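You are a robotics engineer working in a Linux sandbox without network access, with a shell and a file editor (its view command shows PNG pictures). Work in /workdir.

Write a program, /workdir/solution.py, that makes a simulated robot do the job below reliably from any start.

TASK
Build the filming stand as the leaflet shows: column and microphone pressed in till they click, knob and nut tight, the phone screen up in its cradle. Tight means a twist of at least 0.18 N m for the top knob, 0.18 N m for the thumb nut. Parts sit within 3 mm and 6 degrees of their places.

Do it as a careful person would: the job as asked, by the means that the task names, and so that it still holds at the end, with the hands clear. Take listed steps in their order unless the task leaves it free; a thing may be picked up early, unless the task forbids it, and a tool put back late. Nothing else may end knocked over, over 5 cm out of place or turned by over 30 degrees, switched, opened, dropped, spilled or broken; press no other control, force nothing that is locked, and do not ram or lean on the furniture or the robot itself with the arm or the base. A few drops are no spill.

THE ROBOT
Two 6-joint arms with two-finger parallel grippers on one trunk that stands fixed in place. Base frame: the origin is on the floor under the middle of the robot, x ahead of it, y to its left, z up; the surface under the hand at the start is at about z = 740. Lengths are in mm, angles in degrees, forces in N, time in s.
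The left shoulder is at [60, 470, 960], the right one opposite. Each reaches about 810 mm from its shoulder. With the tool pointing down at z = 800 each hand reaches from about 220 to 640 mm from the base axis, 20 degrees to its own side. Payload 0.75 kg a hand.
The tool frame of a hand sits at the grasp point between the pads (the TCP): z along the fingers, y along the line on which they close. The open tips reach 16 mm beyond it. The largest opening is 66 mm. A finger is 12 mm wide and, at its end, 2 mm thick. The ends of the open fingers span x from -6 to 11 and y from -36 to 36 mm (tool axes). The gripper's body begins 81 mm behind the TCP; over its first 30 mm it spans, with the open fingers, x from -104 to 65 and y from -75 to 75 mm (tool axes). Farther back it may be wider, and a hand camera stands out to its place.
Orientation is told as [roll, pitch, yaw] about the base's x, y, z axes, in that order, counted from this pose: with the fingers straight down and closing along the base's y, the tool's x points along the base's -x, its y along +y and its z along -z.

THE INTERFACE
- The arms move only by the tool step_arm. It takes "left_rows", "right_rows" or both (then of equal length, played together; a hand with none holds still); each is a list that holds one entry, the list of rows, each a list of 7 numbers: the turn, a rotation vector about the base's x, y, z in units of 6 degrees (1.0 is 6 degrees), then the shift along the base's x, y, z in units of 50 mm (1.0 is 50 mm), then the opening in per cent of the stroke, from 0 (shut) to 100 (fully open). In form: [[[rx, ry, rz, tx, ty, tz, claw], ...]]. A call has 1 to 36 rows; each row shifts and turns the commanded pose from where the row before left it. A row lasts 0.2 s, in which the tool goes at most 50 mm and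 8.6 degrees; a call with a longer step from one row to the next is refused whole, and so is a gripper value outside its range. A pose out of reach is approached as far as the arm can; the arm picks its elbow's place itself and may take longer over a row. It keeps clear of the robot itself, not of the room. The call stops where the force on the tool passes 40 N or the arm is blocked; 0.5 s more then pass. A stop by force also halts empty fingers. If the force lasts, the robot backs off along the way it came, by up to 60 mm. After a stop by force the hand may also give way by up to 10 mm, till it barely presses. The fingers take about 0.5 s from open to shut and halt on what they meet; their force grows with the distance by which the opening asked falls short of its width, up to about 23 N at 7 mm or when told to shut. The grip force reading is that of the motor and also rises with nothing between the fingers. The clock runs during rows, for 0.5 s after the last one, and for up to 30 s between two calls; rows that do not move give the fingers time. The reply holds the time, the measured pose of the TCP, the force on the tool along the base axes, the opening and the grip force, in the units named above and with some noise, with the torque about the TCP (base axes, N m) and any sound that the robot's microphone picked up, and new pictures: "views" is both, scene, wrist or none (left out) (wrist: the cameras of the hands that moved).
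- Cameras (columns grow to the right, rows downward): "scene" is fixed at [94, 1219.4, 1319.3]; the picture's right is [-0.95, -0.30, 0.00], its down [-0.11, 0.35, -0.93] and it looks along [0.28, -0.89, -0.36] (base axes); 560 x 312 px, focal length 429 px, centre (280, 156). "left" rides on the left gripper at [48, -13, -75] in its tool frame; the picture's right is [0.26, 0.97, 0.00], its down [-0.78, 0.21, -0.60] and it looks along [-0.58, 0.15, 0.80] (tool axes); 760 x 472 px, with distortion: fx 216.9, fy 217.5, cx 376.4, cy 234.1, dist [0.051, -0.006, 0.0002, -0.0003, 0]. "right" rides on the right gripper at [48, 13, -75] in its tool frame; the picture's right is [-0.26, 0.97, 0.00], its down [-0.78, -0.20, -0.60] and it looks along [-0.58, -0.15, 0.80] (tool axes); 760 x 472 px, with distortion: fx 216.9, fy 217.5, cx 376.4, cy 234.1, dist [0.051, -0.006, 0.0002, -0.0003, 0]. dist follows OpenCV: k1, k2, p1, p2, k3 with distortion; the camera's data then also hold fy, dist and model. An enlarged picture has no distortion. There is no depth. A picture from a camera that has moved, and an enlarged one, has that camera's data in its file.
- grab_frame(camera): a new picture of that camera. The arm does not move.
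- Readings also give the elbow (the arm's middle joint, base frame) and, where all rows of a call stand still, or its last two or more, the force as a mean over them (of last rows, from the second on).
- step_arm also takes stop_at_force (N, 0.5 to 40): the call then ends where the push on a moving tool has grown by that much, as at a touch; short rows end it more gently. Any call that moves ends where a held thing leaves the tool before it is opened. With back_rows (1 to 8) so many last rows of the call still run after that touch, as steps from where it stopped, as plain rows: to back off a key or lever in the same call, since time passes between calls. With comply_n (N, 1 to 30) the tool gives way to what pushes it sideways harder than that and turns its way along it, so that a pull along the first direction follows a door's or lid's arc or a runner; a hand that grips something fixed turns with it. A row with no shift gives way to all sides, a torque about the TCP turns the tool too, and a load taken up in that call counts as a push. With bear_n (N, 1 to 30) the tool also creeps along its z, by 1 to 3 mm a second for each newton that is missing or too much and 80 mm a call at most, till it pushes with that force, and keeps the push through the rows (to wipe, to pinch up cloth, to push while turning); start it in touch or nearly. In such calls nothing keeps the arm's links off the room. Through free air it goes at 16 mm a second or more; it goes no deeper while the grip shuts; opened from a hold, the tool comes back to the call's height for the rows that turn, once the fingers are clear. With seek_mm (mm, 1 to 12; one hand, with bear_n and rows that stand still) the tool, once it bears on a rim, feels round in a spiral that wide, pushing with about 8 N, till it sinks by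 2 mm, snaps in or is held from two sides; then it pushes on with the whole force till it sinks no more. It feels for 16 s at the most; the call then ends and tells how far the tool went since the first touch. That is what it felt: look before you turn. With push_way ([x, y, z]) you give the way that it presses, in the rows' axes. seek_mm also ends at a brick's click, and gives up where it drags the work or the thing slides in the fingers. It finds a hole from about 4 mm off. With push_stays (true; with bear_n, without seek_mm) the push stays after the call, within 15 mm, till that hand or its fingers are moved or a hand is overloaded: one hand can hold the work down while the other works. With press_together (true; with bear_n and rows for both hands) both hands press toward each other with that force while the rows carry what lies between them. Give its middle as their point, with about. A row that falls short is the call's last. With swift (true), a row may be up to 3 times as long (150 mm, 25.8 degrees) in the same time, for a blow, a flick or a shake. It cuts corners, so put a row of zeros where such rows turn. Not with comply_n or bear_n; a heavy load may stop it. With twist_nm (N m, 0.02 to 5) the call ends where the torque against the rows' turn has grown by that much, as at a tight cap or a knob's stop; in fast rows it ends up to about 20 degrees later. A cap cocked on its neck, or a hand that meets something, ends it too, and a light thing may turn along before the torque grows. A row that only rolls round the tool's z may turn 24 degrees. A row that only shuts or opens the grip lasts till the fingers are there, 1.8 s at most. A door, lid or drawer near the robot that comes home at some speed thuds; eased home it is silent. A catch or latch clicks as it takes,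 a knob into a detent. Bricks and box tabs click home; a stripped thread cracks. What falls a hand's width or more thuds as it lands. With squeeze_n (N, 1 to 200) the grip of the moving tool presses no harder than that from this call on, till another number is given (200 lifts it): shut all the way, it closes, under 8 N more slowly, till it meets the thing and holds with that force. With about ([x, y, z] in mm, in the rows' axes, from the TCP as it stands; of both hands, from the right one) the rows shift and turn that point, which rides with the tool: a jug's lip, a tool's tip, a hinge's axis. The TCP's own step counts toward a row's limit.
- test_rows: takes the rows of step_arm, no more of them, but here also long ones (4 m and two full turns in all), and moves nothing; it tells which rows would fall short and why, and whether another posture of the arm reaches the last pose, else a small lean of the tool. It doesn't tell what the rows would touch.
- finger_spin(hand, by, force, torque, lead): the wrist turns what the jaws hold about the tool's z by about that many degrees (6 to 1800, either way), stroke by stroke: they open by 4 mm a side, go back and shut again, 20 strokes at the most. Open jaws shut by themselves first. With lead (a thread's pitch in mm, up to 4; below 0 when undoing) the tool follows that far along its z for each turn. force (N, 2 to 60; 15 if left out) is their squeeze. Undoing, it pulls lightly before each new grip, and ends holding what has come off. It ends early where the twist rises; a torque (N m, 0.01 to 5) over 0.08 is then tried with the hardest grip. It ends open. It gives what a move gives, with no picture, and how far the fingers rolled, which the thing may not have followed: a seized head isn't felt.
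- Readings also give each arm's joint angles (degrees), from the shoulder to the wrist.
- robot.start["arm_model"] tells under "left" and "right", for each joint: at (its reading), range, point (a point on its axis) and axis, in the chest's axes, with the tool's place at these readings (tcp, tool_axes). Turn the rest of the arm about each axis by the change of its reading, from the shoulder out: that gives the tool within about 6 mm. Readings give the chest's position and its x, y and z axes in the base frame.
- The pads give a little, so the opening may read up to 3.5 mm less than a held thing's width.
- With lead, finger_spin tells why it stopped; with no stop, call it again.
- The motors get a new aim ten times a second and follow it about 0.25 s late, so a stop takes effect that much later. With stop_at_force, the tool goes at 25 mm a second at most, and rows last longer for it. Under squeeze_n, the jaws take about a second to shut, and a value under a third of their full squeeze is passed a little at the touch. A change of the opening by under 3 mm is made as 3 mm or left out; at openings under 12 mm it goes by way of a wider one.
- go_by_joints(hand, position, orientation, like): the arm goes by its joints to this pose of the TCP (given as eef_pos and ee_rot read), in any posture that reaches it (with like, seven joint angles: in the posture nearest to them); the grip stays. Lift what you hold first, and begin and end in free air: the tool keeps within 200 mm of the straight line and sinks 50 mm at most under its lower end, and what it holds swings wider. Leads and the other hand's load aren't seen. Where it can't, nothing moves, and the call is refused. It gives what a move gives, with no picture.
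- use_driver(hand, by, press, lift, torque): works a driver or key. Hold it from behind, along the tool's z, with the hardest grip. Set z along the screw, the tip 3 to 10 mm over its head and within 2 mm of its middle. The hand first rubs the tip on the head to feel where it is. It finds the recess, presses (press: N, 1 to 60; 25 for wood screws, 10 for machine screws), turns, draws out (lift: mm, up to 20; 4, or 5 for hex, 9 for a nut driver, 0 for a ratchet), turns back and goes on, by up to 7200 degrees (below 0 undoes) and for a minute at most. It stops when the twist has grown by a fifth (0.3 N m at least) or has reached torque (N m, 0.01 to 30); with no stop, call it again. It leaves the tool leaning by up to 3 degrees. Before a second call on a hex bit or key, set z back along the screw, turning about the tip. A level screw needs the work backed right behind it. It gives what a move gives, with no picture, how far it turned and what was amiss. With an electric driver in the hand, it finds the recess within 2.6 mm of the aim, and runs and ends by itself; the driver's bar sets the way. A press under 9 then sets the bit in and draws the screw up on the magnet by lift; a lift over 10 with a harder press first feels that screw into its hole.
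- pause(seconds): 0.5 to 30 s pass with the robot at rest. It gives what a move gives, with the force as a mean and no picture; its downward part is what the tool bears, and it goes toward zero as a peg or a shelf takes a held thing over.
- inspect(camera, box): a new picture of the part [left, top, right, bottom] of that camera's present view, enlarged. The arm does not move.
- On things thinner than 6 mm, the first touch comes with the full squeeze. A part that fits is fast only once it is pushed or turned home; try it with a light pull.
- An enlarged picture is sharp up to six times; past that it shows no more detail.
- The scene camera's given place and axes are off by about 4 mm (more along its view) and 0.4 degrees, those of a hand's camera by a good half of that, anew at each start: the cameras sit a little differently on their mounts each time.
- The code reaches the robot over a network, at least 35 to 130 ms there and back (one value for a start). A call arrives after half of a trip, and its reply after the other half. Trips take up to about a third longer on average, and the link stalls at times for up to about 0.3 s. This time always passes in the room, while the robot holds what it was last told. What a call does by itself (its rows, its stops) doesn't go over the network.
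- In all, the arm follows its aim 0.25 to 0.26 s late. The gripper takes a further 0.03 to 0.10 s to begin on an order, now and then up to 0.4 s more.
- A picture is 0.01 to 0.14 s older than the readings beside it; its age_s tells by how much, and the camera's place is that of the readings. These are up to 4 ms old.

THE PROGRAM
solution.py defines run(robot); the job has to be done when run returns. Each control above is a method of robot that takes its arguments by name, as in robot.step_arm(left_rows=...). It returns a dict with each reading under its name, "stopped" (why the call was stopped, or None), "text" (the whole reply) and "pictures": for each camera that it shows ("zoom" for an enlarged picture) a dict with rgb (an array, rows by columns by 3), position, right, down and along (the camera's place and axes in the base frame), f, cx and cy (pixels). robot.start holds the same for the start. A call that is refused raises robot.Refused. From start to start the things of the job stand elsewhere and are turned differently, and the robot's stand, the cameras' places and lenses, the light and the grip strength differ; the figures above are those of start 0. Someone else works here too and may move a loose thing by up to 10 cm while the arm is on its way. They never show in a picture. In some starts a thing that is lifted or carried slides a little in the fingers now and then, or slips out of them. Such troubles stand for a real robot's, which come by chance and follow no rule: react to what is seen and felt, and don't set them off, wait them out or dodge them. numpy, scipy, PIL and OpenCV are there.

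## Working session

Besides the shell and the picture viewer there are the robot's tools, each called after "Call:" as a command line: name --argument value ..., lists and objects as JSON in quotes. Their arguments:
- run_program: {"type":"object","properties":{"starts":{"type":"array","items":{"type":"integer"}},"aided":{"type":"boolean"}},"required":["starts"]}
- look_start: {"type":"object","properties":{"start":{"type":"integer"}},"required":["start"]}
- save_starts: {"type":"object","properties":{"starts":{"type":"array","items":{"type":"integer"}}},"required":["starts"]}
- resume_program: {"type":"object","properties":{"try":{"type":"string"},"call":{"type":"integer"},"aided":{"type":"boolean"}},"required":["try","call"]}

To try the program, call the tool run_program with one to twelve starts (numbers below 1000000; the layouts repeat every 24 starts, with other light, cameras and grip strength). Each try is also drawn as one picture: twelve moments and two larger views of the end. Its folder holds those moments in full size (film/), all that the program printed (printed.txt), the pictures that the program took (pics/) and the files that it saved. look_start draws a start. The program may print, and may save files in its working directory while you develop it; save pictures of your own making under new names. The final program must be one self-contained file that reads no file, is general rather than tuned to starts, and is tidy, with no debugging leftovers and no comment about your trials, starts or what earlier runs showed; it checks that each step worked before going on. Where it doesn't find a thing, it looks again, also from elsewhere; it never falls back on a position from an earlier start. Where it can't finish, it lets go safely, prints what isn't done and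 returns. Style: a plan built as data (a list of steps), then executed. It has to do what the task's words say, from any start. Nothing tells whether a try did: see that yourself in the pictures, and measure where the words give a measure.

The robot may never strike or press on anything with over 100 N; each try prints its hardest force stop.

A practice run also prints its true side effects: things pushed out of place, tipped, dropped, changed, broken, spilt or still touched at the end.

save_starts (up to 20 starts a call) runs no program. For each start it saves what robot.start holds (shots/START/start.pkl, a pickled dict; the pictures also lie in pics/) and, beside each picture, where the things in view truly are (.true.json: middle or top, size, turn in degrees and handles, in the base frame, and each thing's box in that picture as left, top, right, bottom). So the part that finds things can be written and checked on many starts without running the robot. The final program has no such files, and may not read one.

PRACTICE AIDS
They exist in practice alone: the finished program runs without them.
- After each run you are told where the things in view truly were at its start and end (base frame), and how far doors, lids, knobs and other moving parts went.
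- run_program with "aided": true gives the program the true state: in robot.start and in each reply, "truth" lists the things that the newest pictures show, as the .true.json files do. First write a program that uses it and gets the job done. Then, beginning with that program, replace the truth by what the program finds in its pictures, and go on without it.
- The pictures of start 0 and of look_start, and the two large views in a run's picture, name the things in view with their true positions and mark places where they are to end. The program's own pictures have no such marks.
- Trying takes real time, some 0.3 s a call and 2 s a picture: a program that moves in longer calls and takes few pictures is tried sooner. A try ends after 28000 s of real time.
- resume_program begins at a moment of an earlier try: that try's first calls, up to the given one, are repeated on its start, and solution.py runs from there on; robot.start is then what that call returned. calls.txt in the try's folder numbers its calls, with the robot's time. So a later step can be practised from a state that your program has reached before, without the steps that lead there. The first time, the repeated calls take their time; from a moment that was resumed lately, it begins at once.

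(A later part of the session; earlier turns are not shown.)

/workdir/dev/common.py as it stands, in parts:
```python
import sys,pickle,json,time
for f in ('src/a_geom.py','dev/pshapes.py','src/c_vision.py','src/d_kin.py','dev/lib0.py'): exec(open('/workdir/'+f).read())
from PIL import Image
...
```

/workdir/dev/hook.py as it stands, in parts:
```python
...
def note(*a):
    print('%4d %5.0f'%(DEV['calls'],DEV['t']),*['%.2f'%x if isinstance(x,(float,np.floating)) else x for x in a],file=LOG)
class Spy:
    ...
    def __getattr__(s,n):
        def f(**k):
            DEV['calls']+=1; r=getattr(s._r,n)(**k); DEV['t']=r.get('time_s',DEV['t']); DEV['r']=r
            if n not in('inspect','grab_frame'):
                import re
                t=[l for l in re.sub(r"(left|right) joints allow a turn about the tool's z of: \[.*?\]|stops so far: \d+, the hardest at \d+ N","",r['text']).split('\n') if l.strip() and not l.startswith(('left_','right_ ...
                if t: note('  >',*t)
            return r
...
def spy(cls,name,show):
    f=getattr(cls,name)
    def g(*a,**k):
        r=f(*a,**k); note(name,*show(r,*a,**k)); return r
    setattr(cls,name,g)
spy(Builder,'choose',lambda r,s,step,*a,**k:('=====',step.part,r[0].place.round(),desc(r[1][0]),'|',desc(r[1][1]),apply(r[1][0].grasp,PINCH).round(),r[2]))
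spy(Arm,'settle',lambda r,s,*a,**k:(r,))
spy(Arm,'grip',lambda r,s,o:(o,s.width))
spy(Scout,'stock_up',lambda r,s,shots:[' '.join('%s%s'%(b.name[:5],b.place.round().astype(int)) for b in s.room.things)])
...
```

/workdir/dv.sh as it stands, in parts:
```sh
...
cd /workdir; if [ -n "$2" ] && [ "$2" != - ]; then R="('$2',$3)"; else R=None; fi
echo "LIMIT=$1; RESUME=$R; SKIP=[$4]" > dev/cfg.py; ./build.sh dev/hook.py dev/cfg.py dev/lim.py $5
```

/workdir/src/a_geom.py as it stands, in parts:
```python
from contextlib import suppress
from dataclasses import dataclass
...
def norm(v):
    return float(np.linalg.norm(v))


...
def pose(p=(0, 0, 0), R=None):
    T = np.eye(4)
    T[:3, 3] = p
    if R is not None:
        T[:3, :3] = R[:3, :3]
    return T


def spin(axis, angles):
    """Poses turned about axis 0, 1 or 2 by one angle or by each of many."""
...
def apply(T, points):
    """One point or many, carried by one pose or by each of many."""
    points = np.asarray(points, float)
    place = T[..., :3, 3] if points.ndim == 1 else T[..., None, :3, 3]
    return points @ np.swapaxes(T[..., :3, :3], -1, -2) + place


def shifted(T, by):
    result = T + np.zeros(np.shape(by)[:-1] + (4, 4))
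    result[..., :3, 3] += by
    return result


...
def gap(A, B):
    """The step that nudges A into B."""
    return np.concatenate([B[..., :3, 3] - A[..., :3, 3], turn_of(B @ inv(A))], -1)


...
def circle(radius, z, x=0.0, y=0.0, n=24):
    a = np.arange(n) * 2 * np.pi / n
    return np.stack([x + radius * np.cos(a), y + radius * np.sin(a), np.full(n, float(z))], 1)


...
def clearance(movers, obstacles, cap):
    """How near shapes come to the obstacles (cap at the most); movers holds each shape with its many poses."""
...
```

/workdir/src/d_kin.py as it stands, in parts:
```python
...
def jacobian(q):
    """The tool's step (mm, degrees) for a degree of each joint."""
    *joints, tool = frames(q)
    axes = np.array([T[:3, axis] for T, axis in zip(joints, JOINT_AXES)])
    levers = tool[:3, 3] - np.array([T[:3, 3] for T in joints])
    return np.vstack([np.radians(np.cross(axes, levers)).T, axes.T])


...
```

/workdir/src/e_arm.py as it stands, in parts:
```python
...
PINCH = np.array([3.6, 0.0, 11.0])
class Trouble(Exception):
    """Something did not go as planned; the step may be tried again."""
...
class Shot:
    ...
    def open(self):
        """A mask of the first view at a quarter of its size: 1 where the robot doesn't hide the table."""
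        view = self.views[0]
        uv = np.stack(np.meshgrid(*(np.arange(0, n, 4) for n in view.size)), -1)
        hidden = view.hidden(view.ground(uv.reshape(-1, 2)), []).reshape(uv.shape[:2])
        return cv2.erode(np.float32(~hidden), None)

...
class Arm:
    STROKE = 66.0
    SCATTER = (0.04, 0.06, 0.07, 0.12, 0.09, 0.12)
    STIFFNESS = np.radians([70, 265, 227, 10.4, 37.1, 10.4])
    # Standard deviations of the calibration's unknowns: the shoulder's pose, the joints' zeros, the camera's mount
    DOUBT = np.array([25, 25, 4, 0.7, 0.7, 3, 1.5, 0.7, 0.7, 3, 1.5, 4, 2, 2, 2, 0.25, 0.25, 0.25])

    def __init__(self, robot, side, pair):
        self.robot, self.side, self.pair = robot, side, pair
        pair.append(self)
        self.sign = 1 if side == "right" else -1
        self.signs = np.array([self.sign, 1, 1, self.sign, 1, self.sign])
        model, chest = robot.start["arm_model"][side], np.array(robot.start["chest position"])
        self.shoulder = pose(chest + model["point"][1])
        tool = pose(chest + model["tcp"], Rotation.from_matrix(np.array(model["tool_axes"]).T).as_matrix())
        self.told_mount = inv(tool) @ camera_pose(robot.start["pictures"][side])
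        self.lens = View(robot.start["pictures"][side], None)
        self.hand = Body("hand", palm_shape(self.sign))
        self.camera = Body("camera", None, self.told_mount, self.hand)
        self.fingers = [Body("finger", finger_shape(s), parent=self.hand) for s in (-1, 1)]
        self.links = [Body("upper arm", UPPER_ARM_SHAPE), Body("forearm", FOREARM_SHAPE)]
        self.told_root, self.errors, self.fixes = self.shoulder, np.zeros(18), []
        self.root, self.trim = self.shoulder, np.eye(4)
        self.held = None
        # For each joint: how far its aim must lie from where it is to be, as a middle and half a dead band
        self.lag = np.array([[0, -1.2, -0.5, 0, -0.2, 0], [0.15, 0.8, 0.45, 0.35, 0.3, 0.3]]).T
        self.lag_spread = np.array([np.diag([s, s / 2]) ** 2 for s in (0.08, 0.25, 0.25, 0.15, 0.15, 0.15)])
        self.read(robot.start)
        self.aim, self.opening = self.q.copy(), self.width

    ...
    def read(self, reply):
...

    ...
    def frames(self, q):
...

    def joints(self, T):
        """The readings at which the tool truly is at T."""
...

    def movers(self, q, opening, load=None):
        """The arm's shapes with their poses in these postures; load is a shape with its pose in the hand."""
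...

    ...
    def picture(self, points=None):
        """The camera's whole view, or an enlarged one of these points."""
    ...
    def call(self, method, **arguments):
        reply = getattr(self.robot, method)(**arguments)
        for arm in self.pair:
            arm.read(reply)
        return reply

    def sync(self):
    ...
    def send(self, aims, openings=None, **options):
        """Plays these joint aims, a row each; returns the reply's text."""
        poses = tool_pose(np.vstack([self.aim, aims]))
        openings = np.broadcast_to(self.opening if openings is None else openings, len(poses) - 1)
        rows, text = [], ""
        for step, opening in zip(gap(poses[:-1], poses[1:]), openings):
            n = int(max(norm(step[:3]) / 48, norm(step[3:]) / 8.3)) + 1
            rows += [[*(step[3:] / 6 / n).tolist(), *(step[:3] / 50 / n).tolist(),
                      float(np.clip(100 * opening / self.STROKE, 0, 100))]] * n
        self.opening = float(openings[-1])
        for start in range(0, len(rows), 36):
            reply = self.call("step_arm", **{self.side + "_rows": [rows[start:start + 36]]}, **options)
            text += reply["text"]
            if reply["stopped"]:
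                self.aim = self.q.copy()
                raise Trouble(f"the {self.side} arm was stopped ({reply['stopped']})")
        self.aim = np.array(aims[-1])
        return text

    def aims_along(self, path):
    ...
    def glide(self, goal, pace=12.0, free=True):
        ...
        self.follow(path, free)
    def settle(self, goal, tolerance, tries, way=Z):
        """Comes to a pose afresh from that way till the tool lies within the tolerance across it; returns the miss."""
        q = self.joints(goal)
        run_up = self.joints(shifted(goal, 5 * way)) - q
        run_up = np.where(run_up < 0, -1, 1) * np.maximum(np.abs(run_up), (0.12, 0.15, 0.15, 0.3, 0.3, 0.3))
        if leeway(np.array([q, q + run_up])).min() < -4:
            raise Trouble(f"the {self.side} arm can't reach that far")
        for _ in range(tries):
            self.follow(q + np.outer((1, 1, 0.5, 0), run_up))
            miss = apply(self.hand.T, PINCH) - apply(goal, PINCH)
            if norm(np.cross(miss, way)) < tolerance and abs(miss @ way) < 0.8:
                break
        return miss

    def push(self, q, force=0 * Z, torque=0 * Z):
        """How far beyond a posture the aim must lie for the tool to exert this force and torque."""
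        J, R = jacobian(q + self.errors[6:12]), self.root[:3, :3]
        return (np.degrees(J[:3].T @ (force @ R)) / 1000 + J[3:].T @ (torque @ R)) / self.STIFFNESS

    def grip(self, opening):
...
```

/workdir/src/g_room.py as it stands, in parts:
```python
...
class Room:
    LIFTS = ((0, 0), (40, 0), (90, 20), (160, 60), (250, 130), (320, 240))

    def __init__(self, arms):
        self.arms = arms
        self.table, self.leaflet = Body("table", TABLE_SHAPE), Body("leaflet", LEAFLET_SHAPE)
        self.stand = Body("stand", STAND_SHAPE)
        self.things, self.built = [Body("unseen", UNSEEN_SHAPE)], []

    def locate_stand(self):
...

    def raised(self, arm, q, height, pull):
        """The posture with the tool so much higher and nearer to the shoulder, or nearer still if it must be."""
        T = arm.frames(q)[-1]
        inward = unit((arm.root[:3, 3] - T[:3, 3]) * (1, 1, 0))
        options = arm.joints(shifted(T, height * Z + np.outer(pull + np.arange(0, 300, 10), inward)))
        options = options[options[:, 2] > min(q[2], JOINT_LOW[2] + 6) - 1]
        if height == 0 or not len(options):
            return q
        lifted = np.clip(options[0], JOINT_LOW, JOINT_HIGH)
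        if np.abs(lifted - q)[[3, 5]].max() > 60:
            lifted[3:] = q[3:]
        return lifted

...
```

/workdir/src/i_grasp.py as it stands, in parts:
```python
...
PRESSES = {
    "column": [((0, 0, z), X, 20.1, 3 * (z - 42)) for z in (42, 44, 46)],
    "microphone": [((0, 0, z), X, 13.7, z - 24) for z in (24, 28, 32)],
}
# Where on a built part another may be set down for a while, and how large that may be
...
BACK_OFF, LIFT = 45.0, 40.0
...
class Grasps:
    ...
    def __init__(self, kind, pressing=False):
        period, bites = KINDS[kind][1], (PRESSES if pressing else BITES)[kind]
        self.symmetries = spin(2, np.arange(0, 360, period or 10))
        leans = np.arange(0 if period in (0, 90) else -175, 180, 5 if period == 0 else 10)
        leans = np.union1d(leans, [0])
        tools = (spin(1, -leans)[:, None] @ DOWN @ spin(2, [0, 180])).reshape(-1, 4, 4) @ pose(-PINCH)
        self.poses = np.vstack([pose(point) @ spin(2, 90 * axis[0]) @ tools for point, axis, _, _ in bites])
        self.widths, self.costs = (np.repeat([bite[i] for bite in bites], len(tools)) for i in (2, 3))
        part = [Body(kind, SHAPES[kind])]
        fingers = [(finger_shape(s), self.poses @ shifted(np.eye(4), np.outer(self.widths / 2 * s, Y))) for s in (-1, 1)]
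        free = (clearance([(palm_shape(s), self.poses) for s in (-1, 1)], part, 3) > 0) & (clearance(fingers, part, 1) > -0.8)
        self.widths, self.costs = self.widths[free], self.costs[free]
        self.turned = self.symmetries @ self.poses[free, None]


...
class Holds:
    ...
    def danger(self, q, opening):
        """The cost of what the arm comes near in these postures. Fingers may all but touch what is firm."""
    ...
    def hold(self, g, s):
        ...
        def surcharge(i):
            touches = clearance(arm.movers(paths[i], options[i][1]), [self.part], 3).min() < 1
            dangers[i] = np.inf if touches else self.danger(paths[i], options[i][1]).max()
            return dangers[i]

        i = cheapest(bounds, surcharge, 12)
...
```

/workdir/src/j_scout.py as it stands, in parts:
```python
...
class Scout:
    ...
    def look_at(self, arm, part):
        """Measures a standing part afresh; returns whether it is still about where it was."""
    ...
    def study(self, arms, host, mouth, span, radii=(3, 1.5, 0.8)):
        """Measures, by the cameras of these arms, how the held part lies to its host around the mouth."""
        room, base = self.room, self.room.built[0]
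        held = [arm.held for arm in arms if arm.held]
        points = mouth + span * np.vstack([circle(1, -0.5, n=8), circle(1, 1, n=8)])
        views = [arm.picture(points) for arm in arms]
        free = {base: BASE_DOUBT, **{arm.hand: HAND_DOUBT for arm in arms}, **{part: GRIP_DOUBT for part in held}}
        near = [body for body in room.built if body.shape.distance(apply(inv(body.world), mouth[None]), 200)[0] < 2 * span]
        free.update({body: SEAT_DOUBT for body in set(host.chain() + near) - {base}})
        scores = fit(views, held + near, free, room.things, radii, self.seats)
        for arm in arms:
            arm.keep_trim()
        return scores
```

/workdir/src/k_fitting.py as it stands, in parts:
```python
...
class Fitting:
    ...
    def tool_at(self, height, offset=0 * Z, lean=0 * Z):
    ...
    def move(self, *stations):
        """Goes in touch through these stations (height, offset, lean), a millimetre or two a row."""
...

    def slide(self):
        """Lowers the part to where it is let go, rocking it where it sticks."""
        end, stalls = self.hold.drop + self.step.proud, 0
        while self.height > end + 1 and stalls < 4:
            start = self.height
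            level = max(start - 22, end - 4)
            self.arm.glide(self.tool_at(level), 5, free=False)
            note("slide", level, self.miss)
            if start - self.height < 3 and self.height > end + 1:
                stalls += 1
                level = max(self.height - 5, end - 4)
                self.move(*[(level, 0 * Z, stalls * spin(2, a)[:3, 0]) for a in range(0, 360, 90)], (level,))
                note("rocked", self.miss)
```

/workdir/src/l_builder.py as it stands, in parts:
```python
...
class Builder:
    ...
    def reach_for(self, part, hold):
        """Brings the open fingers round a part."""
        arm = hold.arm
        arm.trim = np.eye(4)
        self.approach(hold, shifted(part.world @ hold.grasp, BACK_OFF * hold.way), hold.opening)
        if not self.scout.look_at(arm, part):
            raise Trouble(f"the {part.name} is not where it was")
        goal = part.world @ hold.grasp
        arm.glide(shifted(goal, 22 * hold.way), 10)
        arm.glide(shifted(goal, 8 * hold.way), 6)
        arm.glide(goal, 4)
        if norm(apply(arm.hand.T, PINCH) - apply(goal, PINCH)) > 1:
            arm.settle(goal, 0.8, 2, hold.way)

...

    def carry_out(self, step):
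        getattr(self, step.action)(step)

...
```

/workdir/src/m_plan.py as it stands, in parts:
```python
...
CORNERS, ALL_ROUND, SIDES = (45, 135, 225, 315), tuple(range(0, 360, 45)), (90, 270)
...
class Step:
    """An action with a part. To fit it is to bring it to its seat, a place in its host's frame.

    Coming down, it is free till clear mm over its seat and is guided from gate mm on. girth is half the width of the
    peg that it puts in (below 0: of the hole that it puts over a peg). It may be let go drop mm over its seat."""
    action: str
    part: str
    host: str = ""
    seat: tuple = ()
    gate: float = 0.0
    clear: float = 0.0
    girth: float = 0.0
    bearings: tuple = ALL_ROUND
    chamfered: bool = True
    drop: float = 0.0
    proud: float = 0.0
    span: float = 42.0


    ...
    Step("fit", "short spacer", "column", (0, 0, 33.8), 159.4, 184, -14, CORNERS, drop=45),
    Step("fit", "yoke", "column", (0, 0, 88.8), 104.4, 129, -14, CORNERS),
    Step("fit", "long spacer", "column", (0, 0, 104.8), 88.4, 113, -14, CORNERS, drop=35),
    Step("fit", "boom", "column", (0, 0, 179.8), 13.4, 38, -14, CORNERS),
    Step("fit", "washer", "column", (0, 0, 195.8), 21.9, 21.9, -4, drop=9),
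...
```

Call:
run_program --starts '[4,5,9]'

```text
start 4: the program ran to its end; ended at 230 s after 131 calls; force stops 0; side effects: none; picture: runs/021_start4/film.png
truly, at the start (base frame, mm): short spacer middle [334.0, 139.0, 773.0], turned 156.0 degrees; long spacer middle [443.0, 343.0, 783.0], turned -41.0 degrees; lamp yoke middle [585.0, 303.0, 754.0], turned 57.0 degrees; spot lamp middle [584.0, -289.0, 769.0], turned 24.0 degrees; spot lamp middle [534.0, -433.0, 769.0], turned 117.0 degrees; camera boom middle [453.0, 205.0, 774.0], turned 0.0 degrees; thick washer middle [514.0, -342.0, 750.0], turned -3.0 degrees; counterweight middle [518.0, -203.0, 752.0], turned 8.0 degrees; counterweight middle [512.0, -290.0, 752.0], turned -93.0 degrees; phone cradle middle [331.0, 285.0, 753.0], turned 104.0 degrees; phone middle [375.0, -245.0, 762.0], turned -90.0 degrees; square column middle [598.0, -371.0, 758.0], turned -36.0 degrees; top knob middle [452.0, -377.0, 758.0], turned -141.0 degrees; thumb nut middle [448.0, -208.0, 754.0], turned -92.0 degrees; microphone middle [281.0, -398.0, 750.0], turned 18.0 degrees; stand base middle [450.0, -45.0, 767.0], turned -90.0 degrees
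truly, at the end (base frame, mm): short spacer middle [334.0, 139.0, 773.0], turned 156.0 degrees; long spacer middle [443.0, 343.0, 783.0], turned -41.0 degrees; lamp yoke middle [585.0, 303.0, 754.0], turned 57.0 degrees; spot lamp middle [584.0, -289.0, 769.0], turned 24.0 degrees; spot lamp middle [534.0, -433.0, 769.0], turned 117.0 degrees; camera boom middle [453.0, 205.0, 774.0], turned 0.0 degrees; thick washer middle [512.0, -344.0, 750.0], turned 0.0 degrees; counterweight middle [518.0, -203.0, 752.0], turned 8.0 degrees; counterweight middle [512.0, -290.0, 752.0], turned -93.0 degrees; phone cradle middle [331.0, 285.0, 753.0], turned 104.0 degrees; phone middle [375.0, -245.0, 762.0], turned -90.0 degrees; square column middle [505.0, -45.0, 869.0], turned -90.0 degrees; top knob middle [452.0, -377.0, 758.0], turned -141.0 degrees; thumb nut middle [448.0, -208.0, 754.0], turned -92.0 degrees; microphone middle [505.0, -107.0, 800.0], turned 63.0 degrees; stand base middle [450.0, -45.0, 767.0], turned -90.0 degrees
    ~~~~~~~~~~~~~~~~~~~~~~~~~~^^^^^^
  File "solution.py", line 1925, in press
    self.reach_for(part, hold)
    ~~~~~~~~~~~~~~^^^^^^^^^^^^
  File "solution.py", line 1855, in reach_for
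    raise Trouble(f"the {part.name} is not where it was")
<run_path>.Trouble: the microphone is not where it was

start 5: the program ran to its end; ended at 183 s after 96 calls; force stops 1, the hardest at 43 N; side effects: rig base is still touched; rig column is still touched; picture: runs/021_start5/film.png
truly, at the start (base frame, mm): short spacer middle [374.0, 70.0, 773.0], turned 76.0 degrees; long spacer middle [366.0, -52.0, 783.0], turned -90.0 degrees; lamp yoke middle [579.0, 403.0, 754.0], turned 89.0 degrees; spot lamp middle [601.0, -178.0, 769.0], turned 124.0 degrees; spot lamp middle [533.0, -265.0, 769.0], turned -66.0 degrees; camera boom middle [503.0, 305.0, 774.0], turned 0.0 degrees; thick washer middle [637.0, -327.0, 750.0], turned 88.0 degrees; counterweight middle [525.0, -100.0, 752.0], turned -90.0 degrees; counterweight middle [525.0, -175.0, 752.0], turned -90.0 degrees; phone cradle middle [371.0, 224.0, 753.0], turned 93.0 degrees; phone middle [425.0, -145.0, 762.0], turned -90.0 degrees; square column middle [665.0, -161.0, 757.0], turned 17.0 degrees; top knob middle [384.0, -257.0, 758.0], turned 94.0 degrees; thumb nut middle [374.0, -334.0, 754.0], turned -124.0 degrees; microphone middle [476.0, -296.0, 756.0], turned -76.0 degrees; stand base middle [500.0, 55.0, 767.0], turned -90.0 degrees
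truly, at the end (base frame, mm): short spacer middle [374.0, 70.0, 773.0], turned 76.0 degrees; long spacer middle [366.0, -52.0, 783.0], turned -90.0 degrees; lamp yoke middle [579.0, 403.0, 754.0], turned 89.0 degrees; spot lamp middle [601.0, -178.0, 769.0], turned 124.0 degrees; spot lamp middle [533.0, -265.0, 769.0], turned -66.0 degrees; camera boom middle [503.0, 305.0, 774.0], turned 0.0 degrees; counterweight middle [525.0, -100.0, 752.0], turned -90.0 degrees; counterweight middle [525.0, -175.0, 752.0], turned -90.0 degrees; phone cradle middle [371.0, 224.0, 753.0], turned 93.0 degrees; phone middle [425.0, -145.0, 762.0], turned -90.0 degrees; square column middle [555.0, 55.0, 870.0], turned 178.0 degrees; top knob middle [384.0, -257.0, 758.0], turned 94.0 degrees; thumb nut middle [374.0, -334.0, 754.0], turned -124.0 degrees; microphone middle [476.0, -296.0, 756.0], turned -76.0 degrees; stand base middle [500.0, 55.0, 767.0], turned -90.0 degrees; blue parts board middle [515.0, 55.0, 759.0], turned -90.0 degrees
line 924, in send
    raise Trouble(f"the {self.side} arm was stopped ({reply['stopped']})")
<run_path>.Trouble: the left arm was stopped (stopped in row 2 (left hand): the force on the tool passed its limit at 43 N (the readings are from after the stop); the commanded pose is now the measured one)

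start 9: the program ran to its end; ended at 206 s after 102 calls; force stops 0; side effects: rig column is still touched; picture: runs/021_start9/film.png
truly, at the start (base frame, mm): short spacer middle [394.0, 295.0, 773.0], turned 92.0 degrees; long spacer middle [543.0, -47.0, 783.0], turned -83.0 degrees; lamp yoke middle [556.0, 329.0, 754.0], turned 14.0 degrees; spot lamp middle [557.0, -316.0, 769.0], turned 83.0 degrees; spot lamp middle [545.0, -390.0, 769.0], turned -153.0 degrees; camera boom middle [555.0, 134.0, 774.0], turned 173.0 degrees; thick washer middle [497.0, -305.0, 750.0], turned 141.0 degrees; counterweight middle [425.0, -150.0, 752.0], turned -90.0 degrees; counterweight middle [413.0, -223.0, 752.0], turned 165.0 degrees; phone cradle middle [315.0, 320.0, 753.0], turned -90.0 degrees; phone middle [325.0, -195.0, 762.0], turned -90.0 degrees; square column middle [560.0, -179.0, 758.0], turned 5.0 degrees; top knob middle [463.0, -358.0, 758.0], turned 165.0 degrees; thumb nut middle [356.0, -327.0, 754.0], turned -10.0 degrees; microphone middle [426.0, -280.0, 756.0], turned -24.0 degrees; stand base middle [400.0, 5.0, 767.0], turned -90.0 degrees
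truly, at the end (base frame, mm): short spacer middle [394.0, 295.0, 773.0], turned 93.0 degrees; long spacer middle [543.0, -47.0, 783.0], turned -83.0 degrees; lamp yoke middle [556.0, 329.0, 754.0], turned 14.0 degrees; spot lamp middle [545.0, -390.0, 769.0], turned -153.0 degrees; camera boom middle [555.0, 134.0, 774.0], turned 173.0 degrees; thick washer middle [497.0, -305.0, 750.0], turned 141.0 degrees; counterweight middle [425.0, -150.0, 752.0], turned -90.0 degrees; counterweight middle [413.0, -223.0, 752.0], turned 165.0 degrees; phone cradle middle [315.0, 320.0, 753.0], turned -90.0 degrees; phone middle [325.0, -195.0, 762.0], turned -90.0 degrees; square column middle [455.0, 5.0, 869.0], turned -90.0 degrees; top knob middle [463.0, -358.0, 758.0], turned 165.0 degrees; thumb nut middle [356.0, -327.0, 754.0], turned -10.0 degrees; microphone middle [426.0, -280.0, 756.0], turned -24.0 degrees; stand base middle [400.0, 5.0, 767.0], turned -90.0 degrees; blue parts board middle [415.0, 5.0, 759.0], turned -90.0 degrees
if arm.held else max(opening, arm.width))
                 ~~~~~~~~~~^^^^^^^^^^^^^^^^^^^^^^^^^^^^^^^^^^^^^^^^^^^^^^^^^^^^^^^^^^^^^^^
  File "solution.py", line 1157, in route
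    raise Trouble(f"there is no free way for the {arm.side} arm")
<run_path>.Trouble: there is no free way for the right arm
```

```bash
cd /workdir && for s in 4 5 9; do echo "== $s"; grep -v "stock_up\|^  File\|^    \S\|^    ~\|^     *~\|Traceback" runs/021_start$s/log.txt | grep -v "fit0.*study\|look_at_load\|dipped\|drawn" | cut -c1-190 | tr -s ' '; done
```

```text
== 4
 34 59 STATE 0
 34 59 choose ===== column [ 222. -389. 8.] r28u az-35 c0 | r60^ az90 c0 [ 0. 0. 95.] True
 36 88 fit001 look_at column 0.92/313 | column[-0.2 1.3 1. 0.7 -0.5 0. ]
 40 94 grip 0 19.20
 53 118 settle [-0.51 -0.24 -2.5 ]
 56 123 enter 0 [0.71 0.71 0. ] sank 5.61 [ 1.71 2.67 21.99 0.19 -0.36 0.25]
 57 125 slide -0.01 [ 3.33 6.07 15.58 1.39 -0.36 -0.21]
 58 126 slide -1.50 [ 3.64 6.57 15.41 1.5 -0.36 -0.24]
 59 130 rocked [ 0.85 1.11 13.2 -0.08 -0.26 0.15]
 60 131 slide -1.50 [ 2.71 3.38 8.54 0.8 -0.23 -0.25]
 61 133 slide -1.50 [ 2.78 3.44 8.55 0.9 -0.26 -0.32]
 62 136 rocked [ 2.3 -0.02 5.06 -0.11 -0.16 -0.11]
 63 138 slide -1.50 [ 2.33 0.26 1.38 0.09 -0.25 -0.06]
 65 140 grip 40.10 40.30
 68 142 seated [ 0.35 -0.1 1.73 0.15 0.05 -0.49]
 68 142 STATE 1
 68 142 press hold r50^ az90 c0 [ 0. 0. 42.]
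 70 145 fit006 look_at column 0.93/218 | column[ 0.1 -0.5 2.3 -0.5 0. -0. ]
 75 152 settle [ 0.05 0.76 -0.5 ]
 76 153 grip 0 19.20
 77 154 press 4 [-0.53 -0.34 -0.09] [-0.62 -0.67 0.54] [0.7 3.3 9.6] 19.20
 77 154 d [-0.25 -0.56 -0.67 -1.69 0.36 0.36] tq [ 1.18 -6.16 -3.92 1.63 0.32 0.05] q [30.58 50.1 73.48 62.52 46.89 78.45]
 78 155 press 7 [-0.72 -0.5 -0.32] [-1.45 -1.2 0.77] [ 2.1 3.8 11.7] 19.20
 78 155 d [-0.47 0.04 -0.36 -2.2 0.57 -0.28] tq [ 0.73 -7.67 -5.09 2.02 -0. 0.12] q [30.8 49.9 73.41 61.25 46.54 79.08]
 79 156 press 10 [-0.63 -1.05 -0.84] [-2.23 -1.56 1.11] [-0.1 1.7 18. ] 19.20
 79 156 d [-0.6 0.5 0.16 -2.66 0.47 -1. ] tq [ 0.62 -10.91 -6.21 2.46 0.44 0.21] q [30.92 49.85 73.13 59.93 46.5 79.77]
 80 157 > heard: snap
 80 157 press 13 [-0.19 -0.79 -1.83] [-2.84 -1.79 1.08] [-0.8 3. 24.9] 19.50
 80 157 d [-0.78 0.89 0.67 -3.45 0.59 -1.83] tq [ 1.44 -14.91 -8.36 3.52 0.83 0.44] q [31.1 49.91 72.87 58.97 46.21 80.54]
 82 159 grip 40.10 40.30
 83 161 STATE 2
 83 161 choose ===== microphone [-181. -389. -3.] r18u az-86 c1 | r65^ az90 c13 [ 0. 0. 56.] True
 85 166 fit007 look_at microp 0.94/186 | microp[0.3 0.2 3.3 0.4 0. 0.5]
 90 173 settle [1.28 0.27 0.6 ]
 91 174 grip 0 21.30
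 103 192 settle [-5.05 0.72 3.45]
 106 198 enter 0 [1. 0. 0.] sank -0.92 [-4.21 3.49 14.72 1.98 1.22 0.6 ]
 113 206 settle [-4.22 1.92 4.23]
 116 211 enter 1 [0.71 0.71 0. ] sank -1.06 [-0.3 4.11 14.86 1.46 -0.07 0.24]
 122 218 settle [-0.49 -0.03 -0.43]
 123 219 enter 2 None sank 5.03 [ 0.58 -0.23 8.77 0.13 -0.12 -0.06]
 124 221 slide -1.50 [ 1.16 -0.02 1.27 0.21 0.01 -0.26]
 126 223 grip 42.60 42.10
 129 225 seated [ 0.4 0.11 1.29 -0.07 0.15 -0. ]
 129 225 STATE 3
 129 225 press hold r25^ az110 c0 [ 0. 0. 24.]
 131 230 fit014 look_at microp 0.00/0 | 
 131 230 TROUBLE the microphone is not where it was
<run_path>.Trouble: the microphone is not where it was
 131 230 real 330.46
== 5
 34 58 STATE 0
 34 58 choose ===== column [ 98. -311. 18.] r36^ az66 c74 | r38^ az100 c0 [ 0. 0. 78.] False
 36 88 fit001 look_at column 0.97/387 | column[ 0.4 1. 2.5 0.6 1.2 -0.2]
 40 94 settle [-0.14 -0.08 -0.43]
 41 95 grip 0 19.30
 49 106 grip 40.10 40.30
 51 108 fit004 look_at column 0.94/374 | column[-0.3 0.9 -1.4 1.1 -0.5 -0.4]
 51 108 choose ===== column [ -26. -161. 26.] l31^ az-79 c0 | l60u az-0 c0 [ 0. 0. 95.] True
 54 119 fit005 look_at column 0.93/325 | column[ 0.1 0. -2.4 -0.4 0.2 0.2]
 58 124 grip 0 19.30
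 71 146 settle [ 1.15 2.32 -1.37]
 74 151 enter 0 [0.71 0.71 0. ] sank 3.48 [ 1.13 -0.73 24.12 -0.39 -0.02 -0.22]
 75 153 slide 2.12 [-0.51 -0.34 5.27 -0.14 0.15 -0.02]
 76 154 slide -1.50 [-0.19 -0.67 2.06 -0.07 0.18 -0.23]
 78 156 grip 40.10 40.30
 81 158 seated [-0.03 0.14 1.09 0.1 0.08 -0.18]
 81 158 STATE 1
 81 158 press hold l50^ az-90 c1 [ 0. 0. 42.]
 83 167 fit010 look_at column 0.95/287 | column[ 0.7 0.5 1.5 -0.2 -0.2 -1.1]
 88 174 settle [-1.29 -0.41 -1.84]
 89 176 grip 0 29.10
 90 177 press 4 [-0.24 0.17 -0.93] [ 0.59 -1.15 -1.17] [ 0. -2.5 9.8] 29.40
 90 177 d [ 0.38 -1.3 0.68 1.98 -0.07 0.31] tq [-1.07 -6.19 -3.51 -1.73 0.11 -0.27] q [-28.96 58.22 57.94 -52.42 52.73 -81.47]
 91 178 press 7 [-0.42 0.27 -2.03] [ 1.91 -2.39 -2.11] [ 0.1 -3.7 11.5] 29.40
 91 178 d [ 0.7 -0.71 1.31 2.04 -0.02 0.52] tq [-1.57 -7.45 -4.36 -2.1 -0.03 -0.26] q [-29.27 58.14 57.54 -50.51 52.55 -81.6 ]
 92 179 press 10 [-0.14 1.47 -4.72] [ 2.93 -2.99 -2.31] [ 4.2 -5.3 15. ] 29.70
 92 179 d [ 0.85 -0.16 1.53 2.77 0.27 0.91] tq [ -0.54 -10.25 -6.63 -2.69 -0.91 -0.44] q [-29.41 58.12 57.55 -49.26 52.13 -81.87]
 93 180 press 13 [ 0.19 1.89 -5.97] [ 3.43 -3.18 -2.18] [ 3. -6. 21.7] 29.70
 93 180 d [0.96 0.59 1.66 4.04 0.38 1.52] tq [ -1.35 -14.18 -8.56 -3.65 -0.6 -0.61] q [-29.51 58.09 57.6 -48.67 51.8 -82.23]
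 94 181 press 16 [ 0.29 1.92 -6.1 ] [ 4.36 -3.65 -2.45] [ 2.8 -6.3 29.4] 29.70
 94 181 d [1.19 1.23 2.19 4.59 0.32 2.37] tq [ -1.45 -18.94 -11.13 -4.7 -0.7 -0.81] q [-29.74 57.99 57.29 -47.28 51.71 -82.96]
 95 182 press 19 [ 0.35 2.06 -6.08] [ 5.13 -4.37 -2.87] [ 2.2 -7.5 35.3] 29.70
 95 182 d [1.39 1.81 2.55 5.48 0.4 2.56] tq [ -2.24 -22.68 -13.21 -5.54 -0.76 -0.87] q [-29.94 57.83 57.18 -46.15 51.53 -83.14]
 96 183 > stopped in row 2 (left hand): the force on the tool passed its limit at 43 N (the readings are from after the stop); the commanded pose is now the measured one
 96 183 TROUBLE the left arm was stopped (stopped in row 2 (left hand): the force on the tool passed its limit at 43 N (the readings are from after the stop); the commanded pose is now th
<run_path>.Trouble: the left arm was stopped (stopped in row 2 (left hand): the force on the tool passed its limit at 43 N (the readings are from after the stop); the commanded pose is now t
 96 183 real 232.52
== 9
 34 59 STATE 0
 34 59 choose ===== column [ 106. -285. 19.] r37u az78 c6 | r38u az-120 c0 [ 0. 0. 78.] False
 36 90 fit001 look_at column 0.75/333 | column[-0.6 1.4 0.6 0.2 0.8 -0.2]
 40 96 grip 0 19.20
 49 112 grip 40.10 40.50
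 51 114 fit004 look_at column 0.73/321 | column[ 0.3 -0.3 1.1 0.7 1. -1.1]
 51 114 choose ===== column [ 55. -466. 11.] r32u az61 c0 | r60^ az90 c0 [ 0. 0. 95.] True
 54 124 fit005 look_at column 0.91/311 | column[-1.3 -0.8 1. -0.2 -0.9 0.1]
 59 132 settle [ 0.56 -0.66 0.03]
 60 133 grip 0 19.50
 74 158 settle [-0.99 -0.99 -2.63]
 77 163 enter 0 [0.71 0.71 0. ] sank 6.86 [-1.28 2.09 20.74 -0.05 0.03 0.19]
 78 164 slide -1.26 [-1.52 2.06 1.53 0.27 0.67 0.03]
 80 166 grip 40.10 40.20
 83 168 seated [-0.06 -0. 0.81 0.76 -0.21 1.75]
 83 168 STATE 1
 83 168 press hold r50^ az2 c0 [ 0. 0. 42.]
 87 187 fit010 look_at column 0.58/175 | column[ 0.8 0.8 1.3 0.7 -2.5 5.7]
 92 194 settle [0.49 0.48 1.27]
 93 195 grip 0 25.00
 94 196 press 4 [ 0.17 -0.48 -0.16] [ 0.92 0.36 -0.81] [ 1.6 2.5 12.6] 25.20
 94 196 d [ 0.64 -1.62 -0.38 3.02 1.14 0.95] tq [ 0.22 -7.61 -4.68 -2.04 0.68 -0.53] q [ 63.5 49.53 77.36 -72.86 43.41 -67.02]
 95 197 press 7 [-0.13 -0.45 -0.42] [ 1.93 1.29 -1.35] [ 4.3 3.9 14.9] 25.50
 95 197 d [ 0.84 -0.98 -0.14 3.59 1.47 0.86] tq [-0.45 -9.41 -6.25 -2.59 0.58 -0.56] q [ 63.3 49.29 77.36 -71.7 42.85 -66.91]
 96 198 press 10 [-0.4 -0.46 -0.84] [ 2.72 1.97 -1.91] [ 5.3 3.4 18.1] 25.50
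 96 198 d [ 0.95 -0.46 0.19 4.39 1.51 0.71] tq [ -1.12 -11.36 -7.36 -2.98 0.83 -0.55] q [ 63.19 49.19 77.28 -70.79 42.58 -66.73]
 97 200 press 13 [-1.21 -0.38 -1.81] [ 3.78 2.96 -2.75] [ 3.7 1.7 24.7] 26.00
 97 200 d [1.06 0.06 0.59 4.72 1.56 0.55] tq [ -0.98 -15.03 -8.94 -3.51 1.21 -0.57] q [ 63.08 49.11 77.11 -69.42 42.29 -66.51]
 98 200 press 16 [-1.51 -0.47 -2.26] [ 4.59 3.79 -3.32] [ 4.6 2.4 30.1] 26.20
 98 200 d [1.23 0.71 0.9 5.21 1.65 0.7 ] tq [ -1.17 -18.52 -11.16 -4.16 1.24 -0.52] q [ 62.92 48.97 77.03 -68.28 41.94 -66.52]
 99 202 > heard: snap
 99 202 press 19 [-1.93 -0.16 -3.43] [ 5.25 4.67 -3.84] [ 8.8 6.9 29.7] 26.80
 99 202 d [1.37 1.14 1.41 5.56 1.68 1.07] tq [ -1.55 -19.1 -12.75 -4.6 0.65 -0.56] q [ 62.79 48.98 76.75 -66.94 41.66 -66.83]
 101 204 grip 40.10 40.00
 102 206 STATE 2
 102 206 choose ===== microphone [ 44. -268. 5.] r16^ az87 c23 | r75u az100 c0 [ 0. -0. 56.] True
 102 206 TROUBLE there is no free way for the right arm
<run_path>.Trouble: there is no free way for the right arm
 102 206 real 246.26
```

```bash
cd /workdir && python3 - <<'EOF'
s=open('src/e_arm.py').read()
s=s.replace("np.radians([70, 265, 227, 10.4, 37.1, 10.4])","np.radians([70, 300, 260, 58, 45, 12])")
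s=s.replace("""        for arm in self.pair:
            arm.read(reply)
        return reply""","""        for arm in self.pair:
            arm.read(reply)
        self.clicks += len(re.findall("snap|click", "".join(re.findall("heard:.*", reply["text"]))))
        return reply""")
s=s.replace("        self.held = None\n","        self.held, self.clicks = None, 0\n",1)
s=s.replace('''        """Plays these joint aims, a row each; returns the reply's text."""''','''        """Plays these joint aims, a row each."""''')
s=s.replace('''        rows, text = [], ""\n''','''        rows = []\n''').replace('''            text += reply["text"]\n''','').replace("""        self.aim = np.array(aims[-1])
        return text
""","""        self.aim = np.array(aims[-1])
""")
s=s.replace("""            if norm(np.cross(miss, way)) < tolerance""","""            note("  try", miss, self.q - q, np.sign(run_up), q.round())
            if norm(np.cross(miss, way)) < tolerance""")
s=s.replace('''        """How far beyond a posture the aim must lie for the tool to exert this force and torque."""
        J, R = jacobian(q + self.errors[6:12]), self.root[:3, :3]
''','''        """How far beyond a posture the aim must lie for the fingertips to exert this force and torque."""
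        J, R = jacobian(q + self.errors[6:12]), self.root[:3, :3]
        torque = torque + np.cross(self.hand.T[:3, :3] @ PINCH / 1000, force)
''')
open('src/e_arm.py','w').write(s)
s=open('src/a_geom.py').read()
s=s.replace("from contextlib import suppress","import re\nfrom contextlib import suppress")
open('src/a_geom.py','w').write(s)

s=open('src/g_room.py').read()
s=s.replace("    LIFTS = ((0, 0), (40, 0), (90, 20), (160, 60), (250, 130), (320, 240))","""    # Ways out of a tight place: so far up, toward the shoulder and back along the tool
    LIFTS = ((0, 0, 0), (40, 0, 0), (10, 0, 50), (90, 20, 0), (70, 20, 70), (160, 60, 0), (140, 40, 90), (250, 130, 0),
             (320, 240, 0))""")
s=s.replace('''    def raised(self, arm, q, height, pull):
        """The posture with the tool so much higher and nearer to the shoulder, or nearer still if it must be."""
        T = arm.frames(q)[-1]
''','''    def raised(self, arm, q, height, pull, back):
        """The posture with the tool drawn back, higher and nearer to the shoulder, or nearer still if it must be."""
        T = arm.frames(q)[-1] @ pose(-back * Z)
''')
open('src/g_room.py','w').write(s)

s=open('src/i_grasp.py').read()
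s=s.replace('''    "column": [((0, 0, z), X, 20.1, 3 * (z - 42)) for z in (42, 44, 46)],
    "microphone": [((0, 0, z), X, 13.7, z - 24) for z in (24, 28, 32)],
''','''    "column": [((0, 0, 46), X, 20.1, 0)],
    "microphone": [((0, 6, 85), X, 0, 0)],
''')
s=s.replace("""        leans = np.union1d(leans, [0])
""","""        leans = np.arange(60, 81, 5) if pressing and period == 0 else np.union1d(leans, [0])
""")
s=s.replace("""            touches = clearance(arm.movers(paths[i], options[i][1]), [self.part], 3).min() < 1
            dangers[i] = np.inf if touches else self.danger(paths[i], options[i][1]).max()
            return dangers[i]
""","""            room = clearance(arm.movers(paths[i], options[i][1]), [self.part], 12)
            dangers[i] = np.inf if room.min() < 1 else self.danger(paths[i], options[i][1]).max() + 2 * (12 - room[-1])
            return dangers[i]
""")
open('src/i_grasp.py','w').write(s)

s=open('src/j_scout.py').read()
s=s.replace("""        views = [arm.picture(points) for arm in arms]
""","""        views = [arm.picture(points) for arm in arms] + [arm.picture() for arm in arms if len(arms) == 1]
""")
open('src/j_scout.py','w').write(s)

s=open('src/k_fitting.py').read()
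old=s[s.index("    def slide(self):"):]
s=s.replace(old,'''    def slide(self):
        """Lowers the part to where it is let go, rocking it where it sticks."""
        end, stride, stalls = self.hold.drop + self.step.proud, 6.0, 0
        while self.height > end + 1 and stalls <= self.step.rocks:
            start = self.height
            level = max(start - stride, end - 3)
            if stride < 6:
                ways = spin(2, 90 * np.arange(4))[:, :3, 0]
                self.move(*[(level, 0.7 * way, (0.6 + stalls / 5) * np.cross(Z, way)) for way in ways], (level,))
            else:
                self.arm.glide(self.tool_at(level), 5, free=False)
            note("slide", stride, level, self.miss)
            stuck = start - self.height < (start - level) / 2
            stride, stalls = (5.0, stalls + 1) if stuck else (min(2 * stride, 18), stalls)
''')
open('src/k_fitting.py','w').write(s)
s=open('src/m_plan.py').read()
s=s.replace("    proud: float = 0.0\n","    proud: float = 0.0\n    rocks: int = 2\n")
s=s.replace("104.4, 129, -14, CORNERS)","104.4, 129, -14, CORNERS, rocks=8)").replace("13.4, 38, -14, CORNERS)","13.4, 38, -14, CORNERS, rocks=5)")
open('src/m_plan.py','w').write(s)

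s=open('src/l_builder.py').read()
s=s.replace("""        if not self.scout.look_at(arm, part):
            raise Trouble(f"the {part.name} is not where it was")
        goal""","""        if part in self.room.built:
            self.scout.study([arm], part, apply(part.world @ hold.grasp, PINCH), 45)
        elif not self.scout.look_at(arm, part):
            raise Trouble(f"the {part.name} is not where it was")
        goal""")
old=s[s.index("        self.reach_for(part, hold)\n        arm.grip(0)\n        start"):s.index("    def carry_out")]
s=s.replace(old,'''        self.reach_for(part, hold)
        arm.grip(0)
        arm.glide(shifted(arm.hand.T, -6 * Z * (hold.width == 0)), 2, free=False)
        start, direction, clicks = arm.hand.T, np.sign(arm.push(arm.q, -Z)), arm.clicks
        for force in range(4, 32, 3):
            sunk = apply(arm.hand.T, PINCH) - apply(start, PINCH)
            q = arm.joints(shifted(start, Z * sunk))
            pushes = np.vstack([circle(2, -force, n=4), -force * Z])
            arm.send([q + arm.lag[:, 0] + direction * arm.lag[:, 1] + arm.push(q, push) for push in pushes])
            note("press", force, apply(arm.hand.T, PINCH) - apply(start, PINCH), gap(start, arm.hand.T)[3:], arm.force, arm.width)
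            J=jacobian(arm.q); R=np.eye(3); tq=np.degrees(J[:3].T@arm.force)/1000+J[3:].T@DEV['r'][arm.side+'_moment']; note('    d',arm.aim-arm.q,'tq',tq,'q',arm.q)
            if arm.clicks > clicks or sunk[2] < -10 or norm(arm.force) > 32:
                break
        arm.send(np.linspace(arm.aim, arm.q + arm.lag[:, 0], 4)[1:])
        arm.grip(hold.opening)
        arm.glide(shifted(arm.hand.T, BACK_OFF * hold.way), 8)

''')
open('src/l_builder.py','w').write(s)
s=open('dev/hook.py').read().replace("spy(Arm,'settle',lambda r,s,*a,**k:(r,))\n","")
open('dev/hook.py','w').write(s)
EOF
cat > lg.sh <<'EOF'
#!/bin/bash
# usage: lg.sh RUN_startS [from call] [to call] [exclude regex]
grep -v "stock_up\|^  File\|^    \S\|^     *[~^]\|Traceback" /workdir/runs/$1/log.txt | awk -v a=${2:-0} -v b=${3:-99999} '$1+0>=a && $1+0<=b' | grep -Ev "${4:-zzzz}" | tr -s ' ' | sed 's/\[ /[/g; s/ \]/]/g' | cut -c1-${W:-190}
EOF
chmod +x lg.sh; ./dv.sh 4 021_start4 2
```

```text
2108 solution.py
```

Call:
resume_program --try "021_start4" --call 83

```text
start 4: the program ran to its end; ended at 266 s after 73 calls; force stops 0; side effects: none; picture: runs/022_start4/film.png
truly, at the start (base frame, mm): short spacer middle [334.0, 139.0, 773.0], turned 156.0 degrees; long spacer middle [443.0, 343.0, 783.0], turned -41.0 degrees; lamp yoke middle [585.0, 303.0, 754.0], turned 57.0 degrees; spot lamp middle [584.0, -289.0, 769.0], turned 24.0 degrees; spot lamp middle [534.0, -433.0, 769.0], turned 117.0 degrees; camera boom middle [453.0, 205.0, 774.0], turned 0.0 degrees; thick washer middle [514.0, -342.0, 750.0], turned -3.0 degrees; counterweight middle [518.0, -203.0, 752.0], turned 8.0 degrees; counterweight middle [512.0, -290.0, 752.0], turned -93.0 degrees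; phone cradle middle [331.0, 285.0, 753.0], turned 104.0 degrees; phone middle [375.0, -245.0, 762.0], turned -90.0 degrees; square column middle [598.0, -371.0, 758.0], turned -36.0 degrees; top knob middle [452.0, -377.0, 758.0], turned -141.0 degrees; thumb nut middle [448.0, -208.0, 754.0], turned -92.0 degrees; microphone middle [281.0, -398.0, 750.0], turned 18.0 degrees; stand base middle [450.0, -45.0, 767.0], turned -90.0 degrees
truly, at the end (base frame, mm): short spacer middle [334.0, 139.0, 773.0], turned 156.0 degrees; long spacer middle [443.0, 343.0, 783.0], turned -41.0 degrees; lamp yoke middle [585.0, 303.0, 754.0], turned 57.0 degrees; spot lamp middle [584.0, -289.0, 769.0], turned 24.0 degrees; spot lamp middle [534.0, -433.0, 769.0], turned 118.0 degrees; camera boom middle [453.0, 205.0, 774.0], turned 0.0 degrees; thick washer middle [512.0, -344.0, 750.0], turned 0.0 degrees; counterweight middle [512.0, -290.0, 752.0], turned -93.0 degrees; phone cradle middle [331.0, 285.0, 753.0], turned 104.0 degrees; phone middle [375.0, -245.0, 762.0], turned -90.0 degrees; square column middle [505.0, -45.0, 869.0], turned -90.0 degrees; top knob middle [452.0, -377.0, 758.0], turned -141.0 degrees; thumb nut middle [448.0, -208.0, 754.0], turned -92.0 degrees; microphone middle [505.0, -107.0, 799.0], turned 58.0 degrees; stand base middle [450.0, -45.0, 767.0], turned -90.0 degrees; blue parts board middle [465.0, -45.0, 759.0], turned -90.0 degrees
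```

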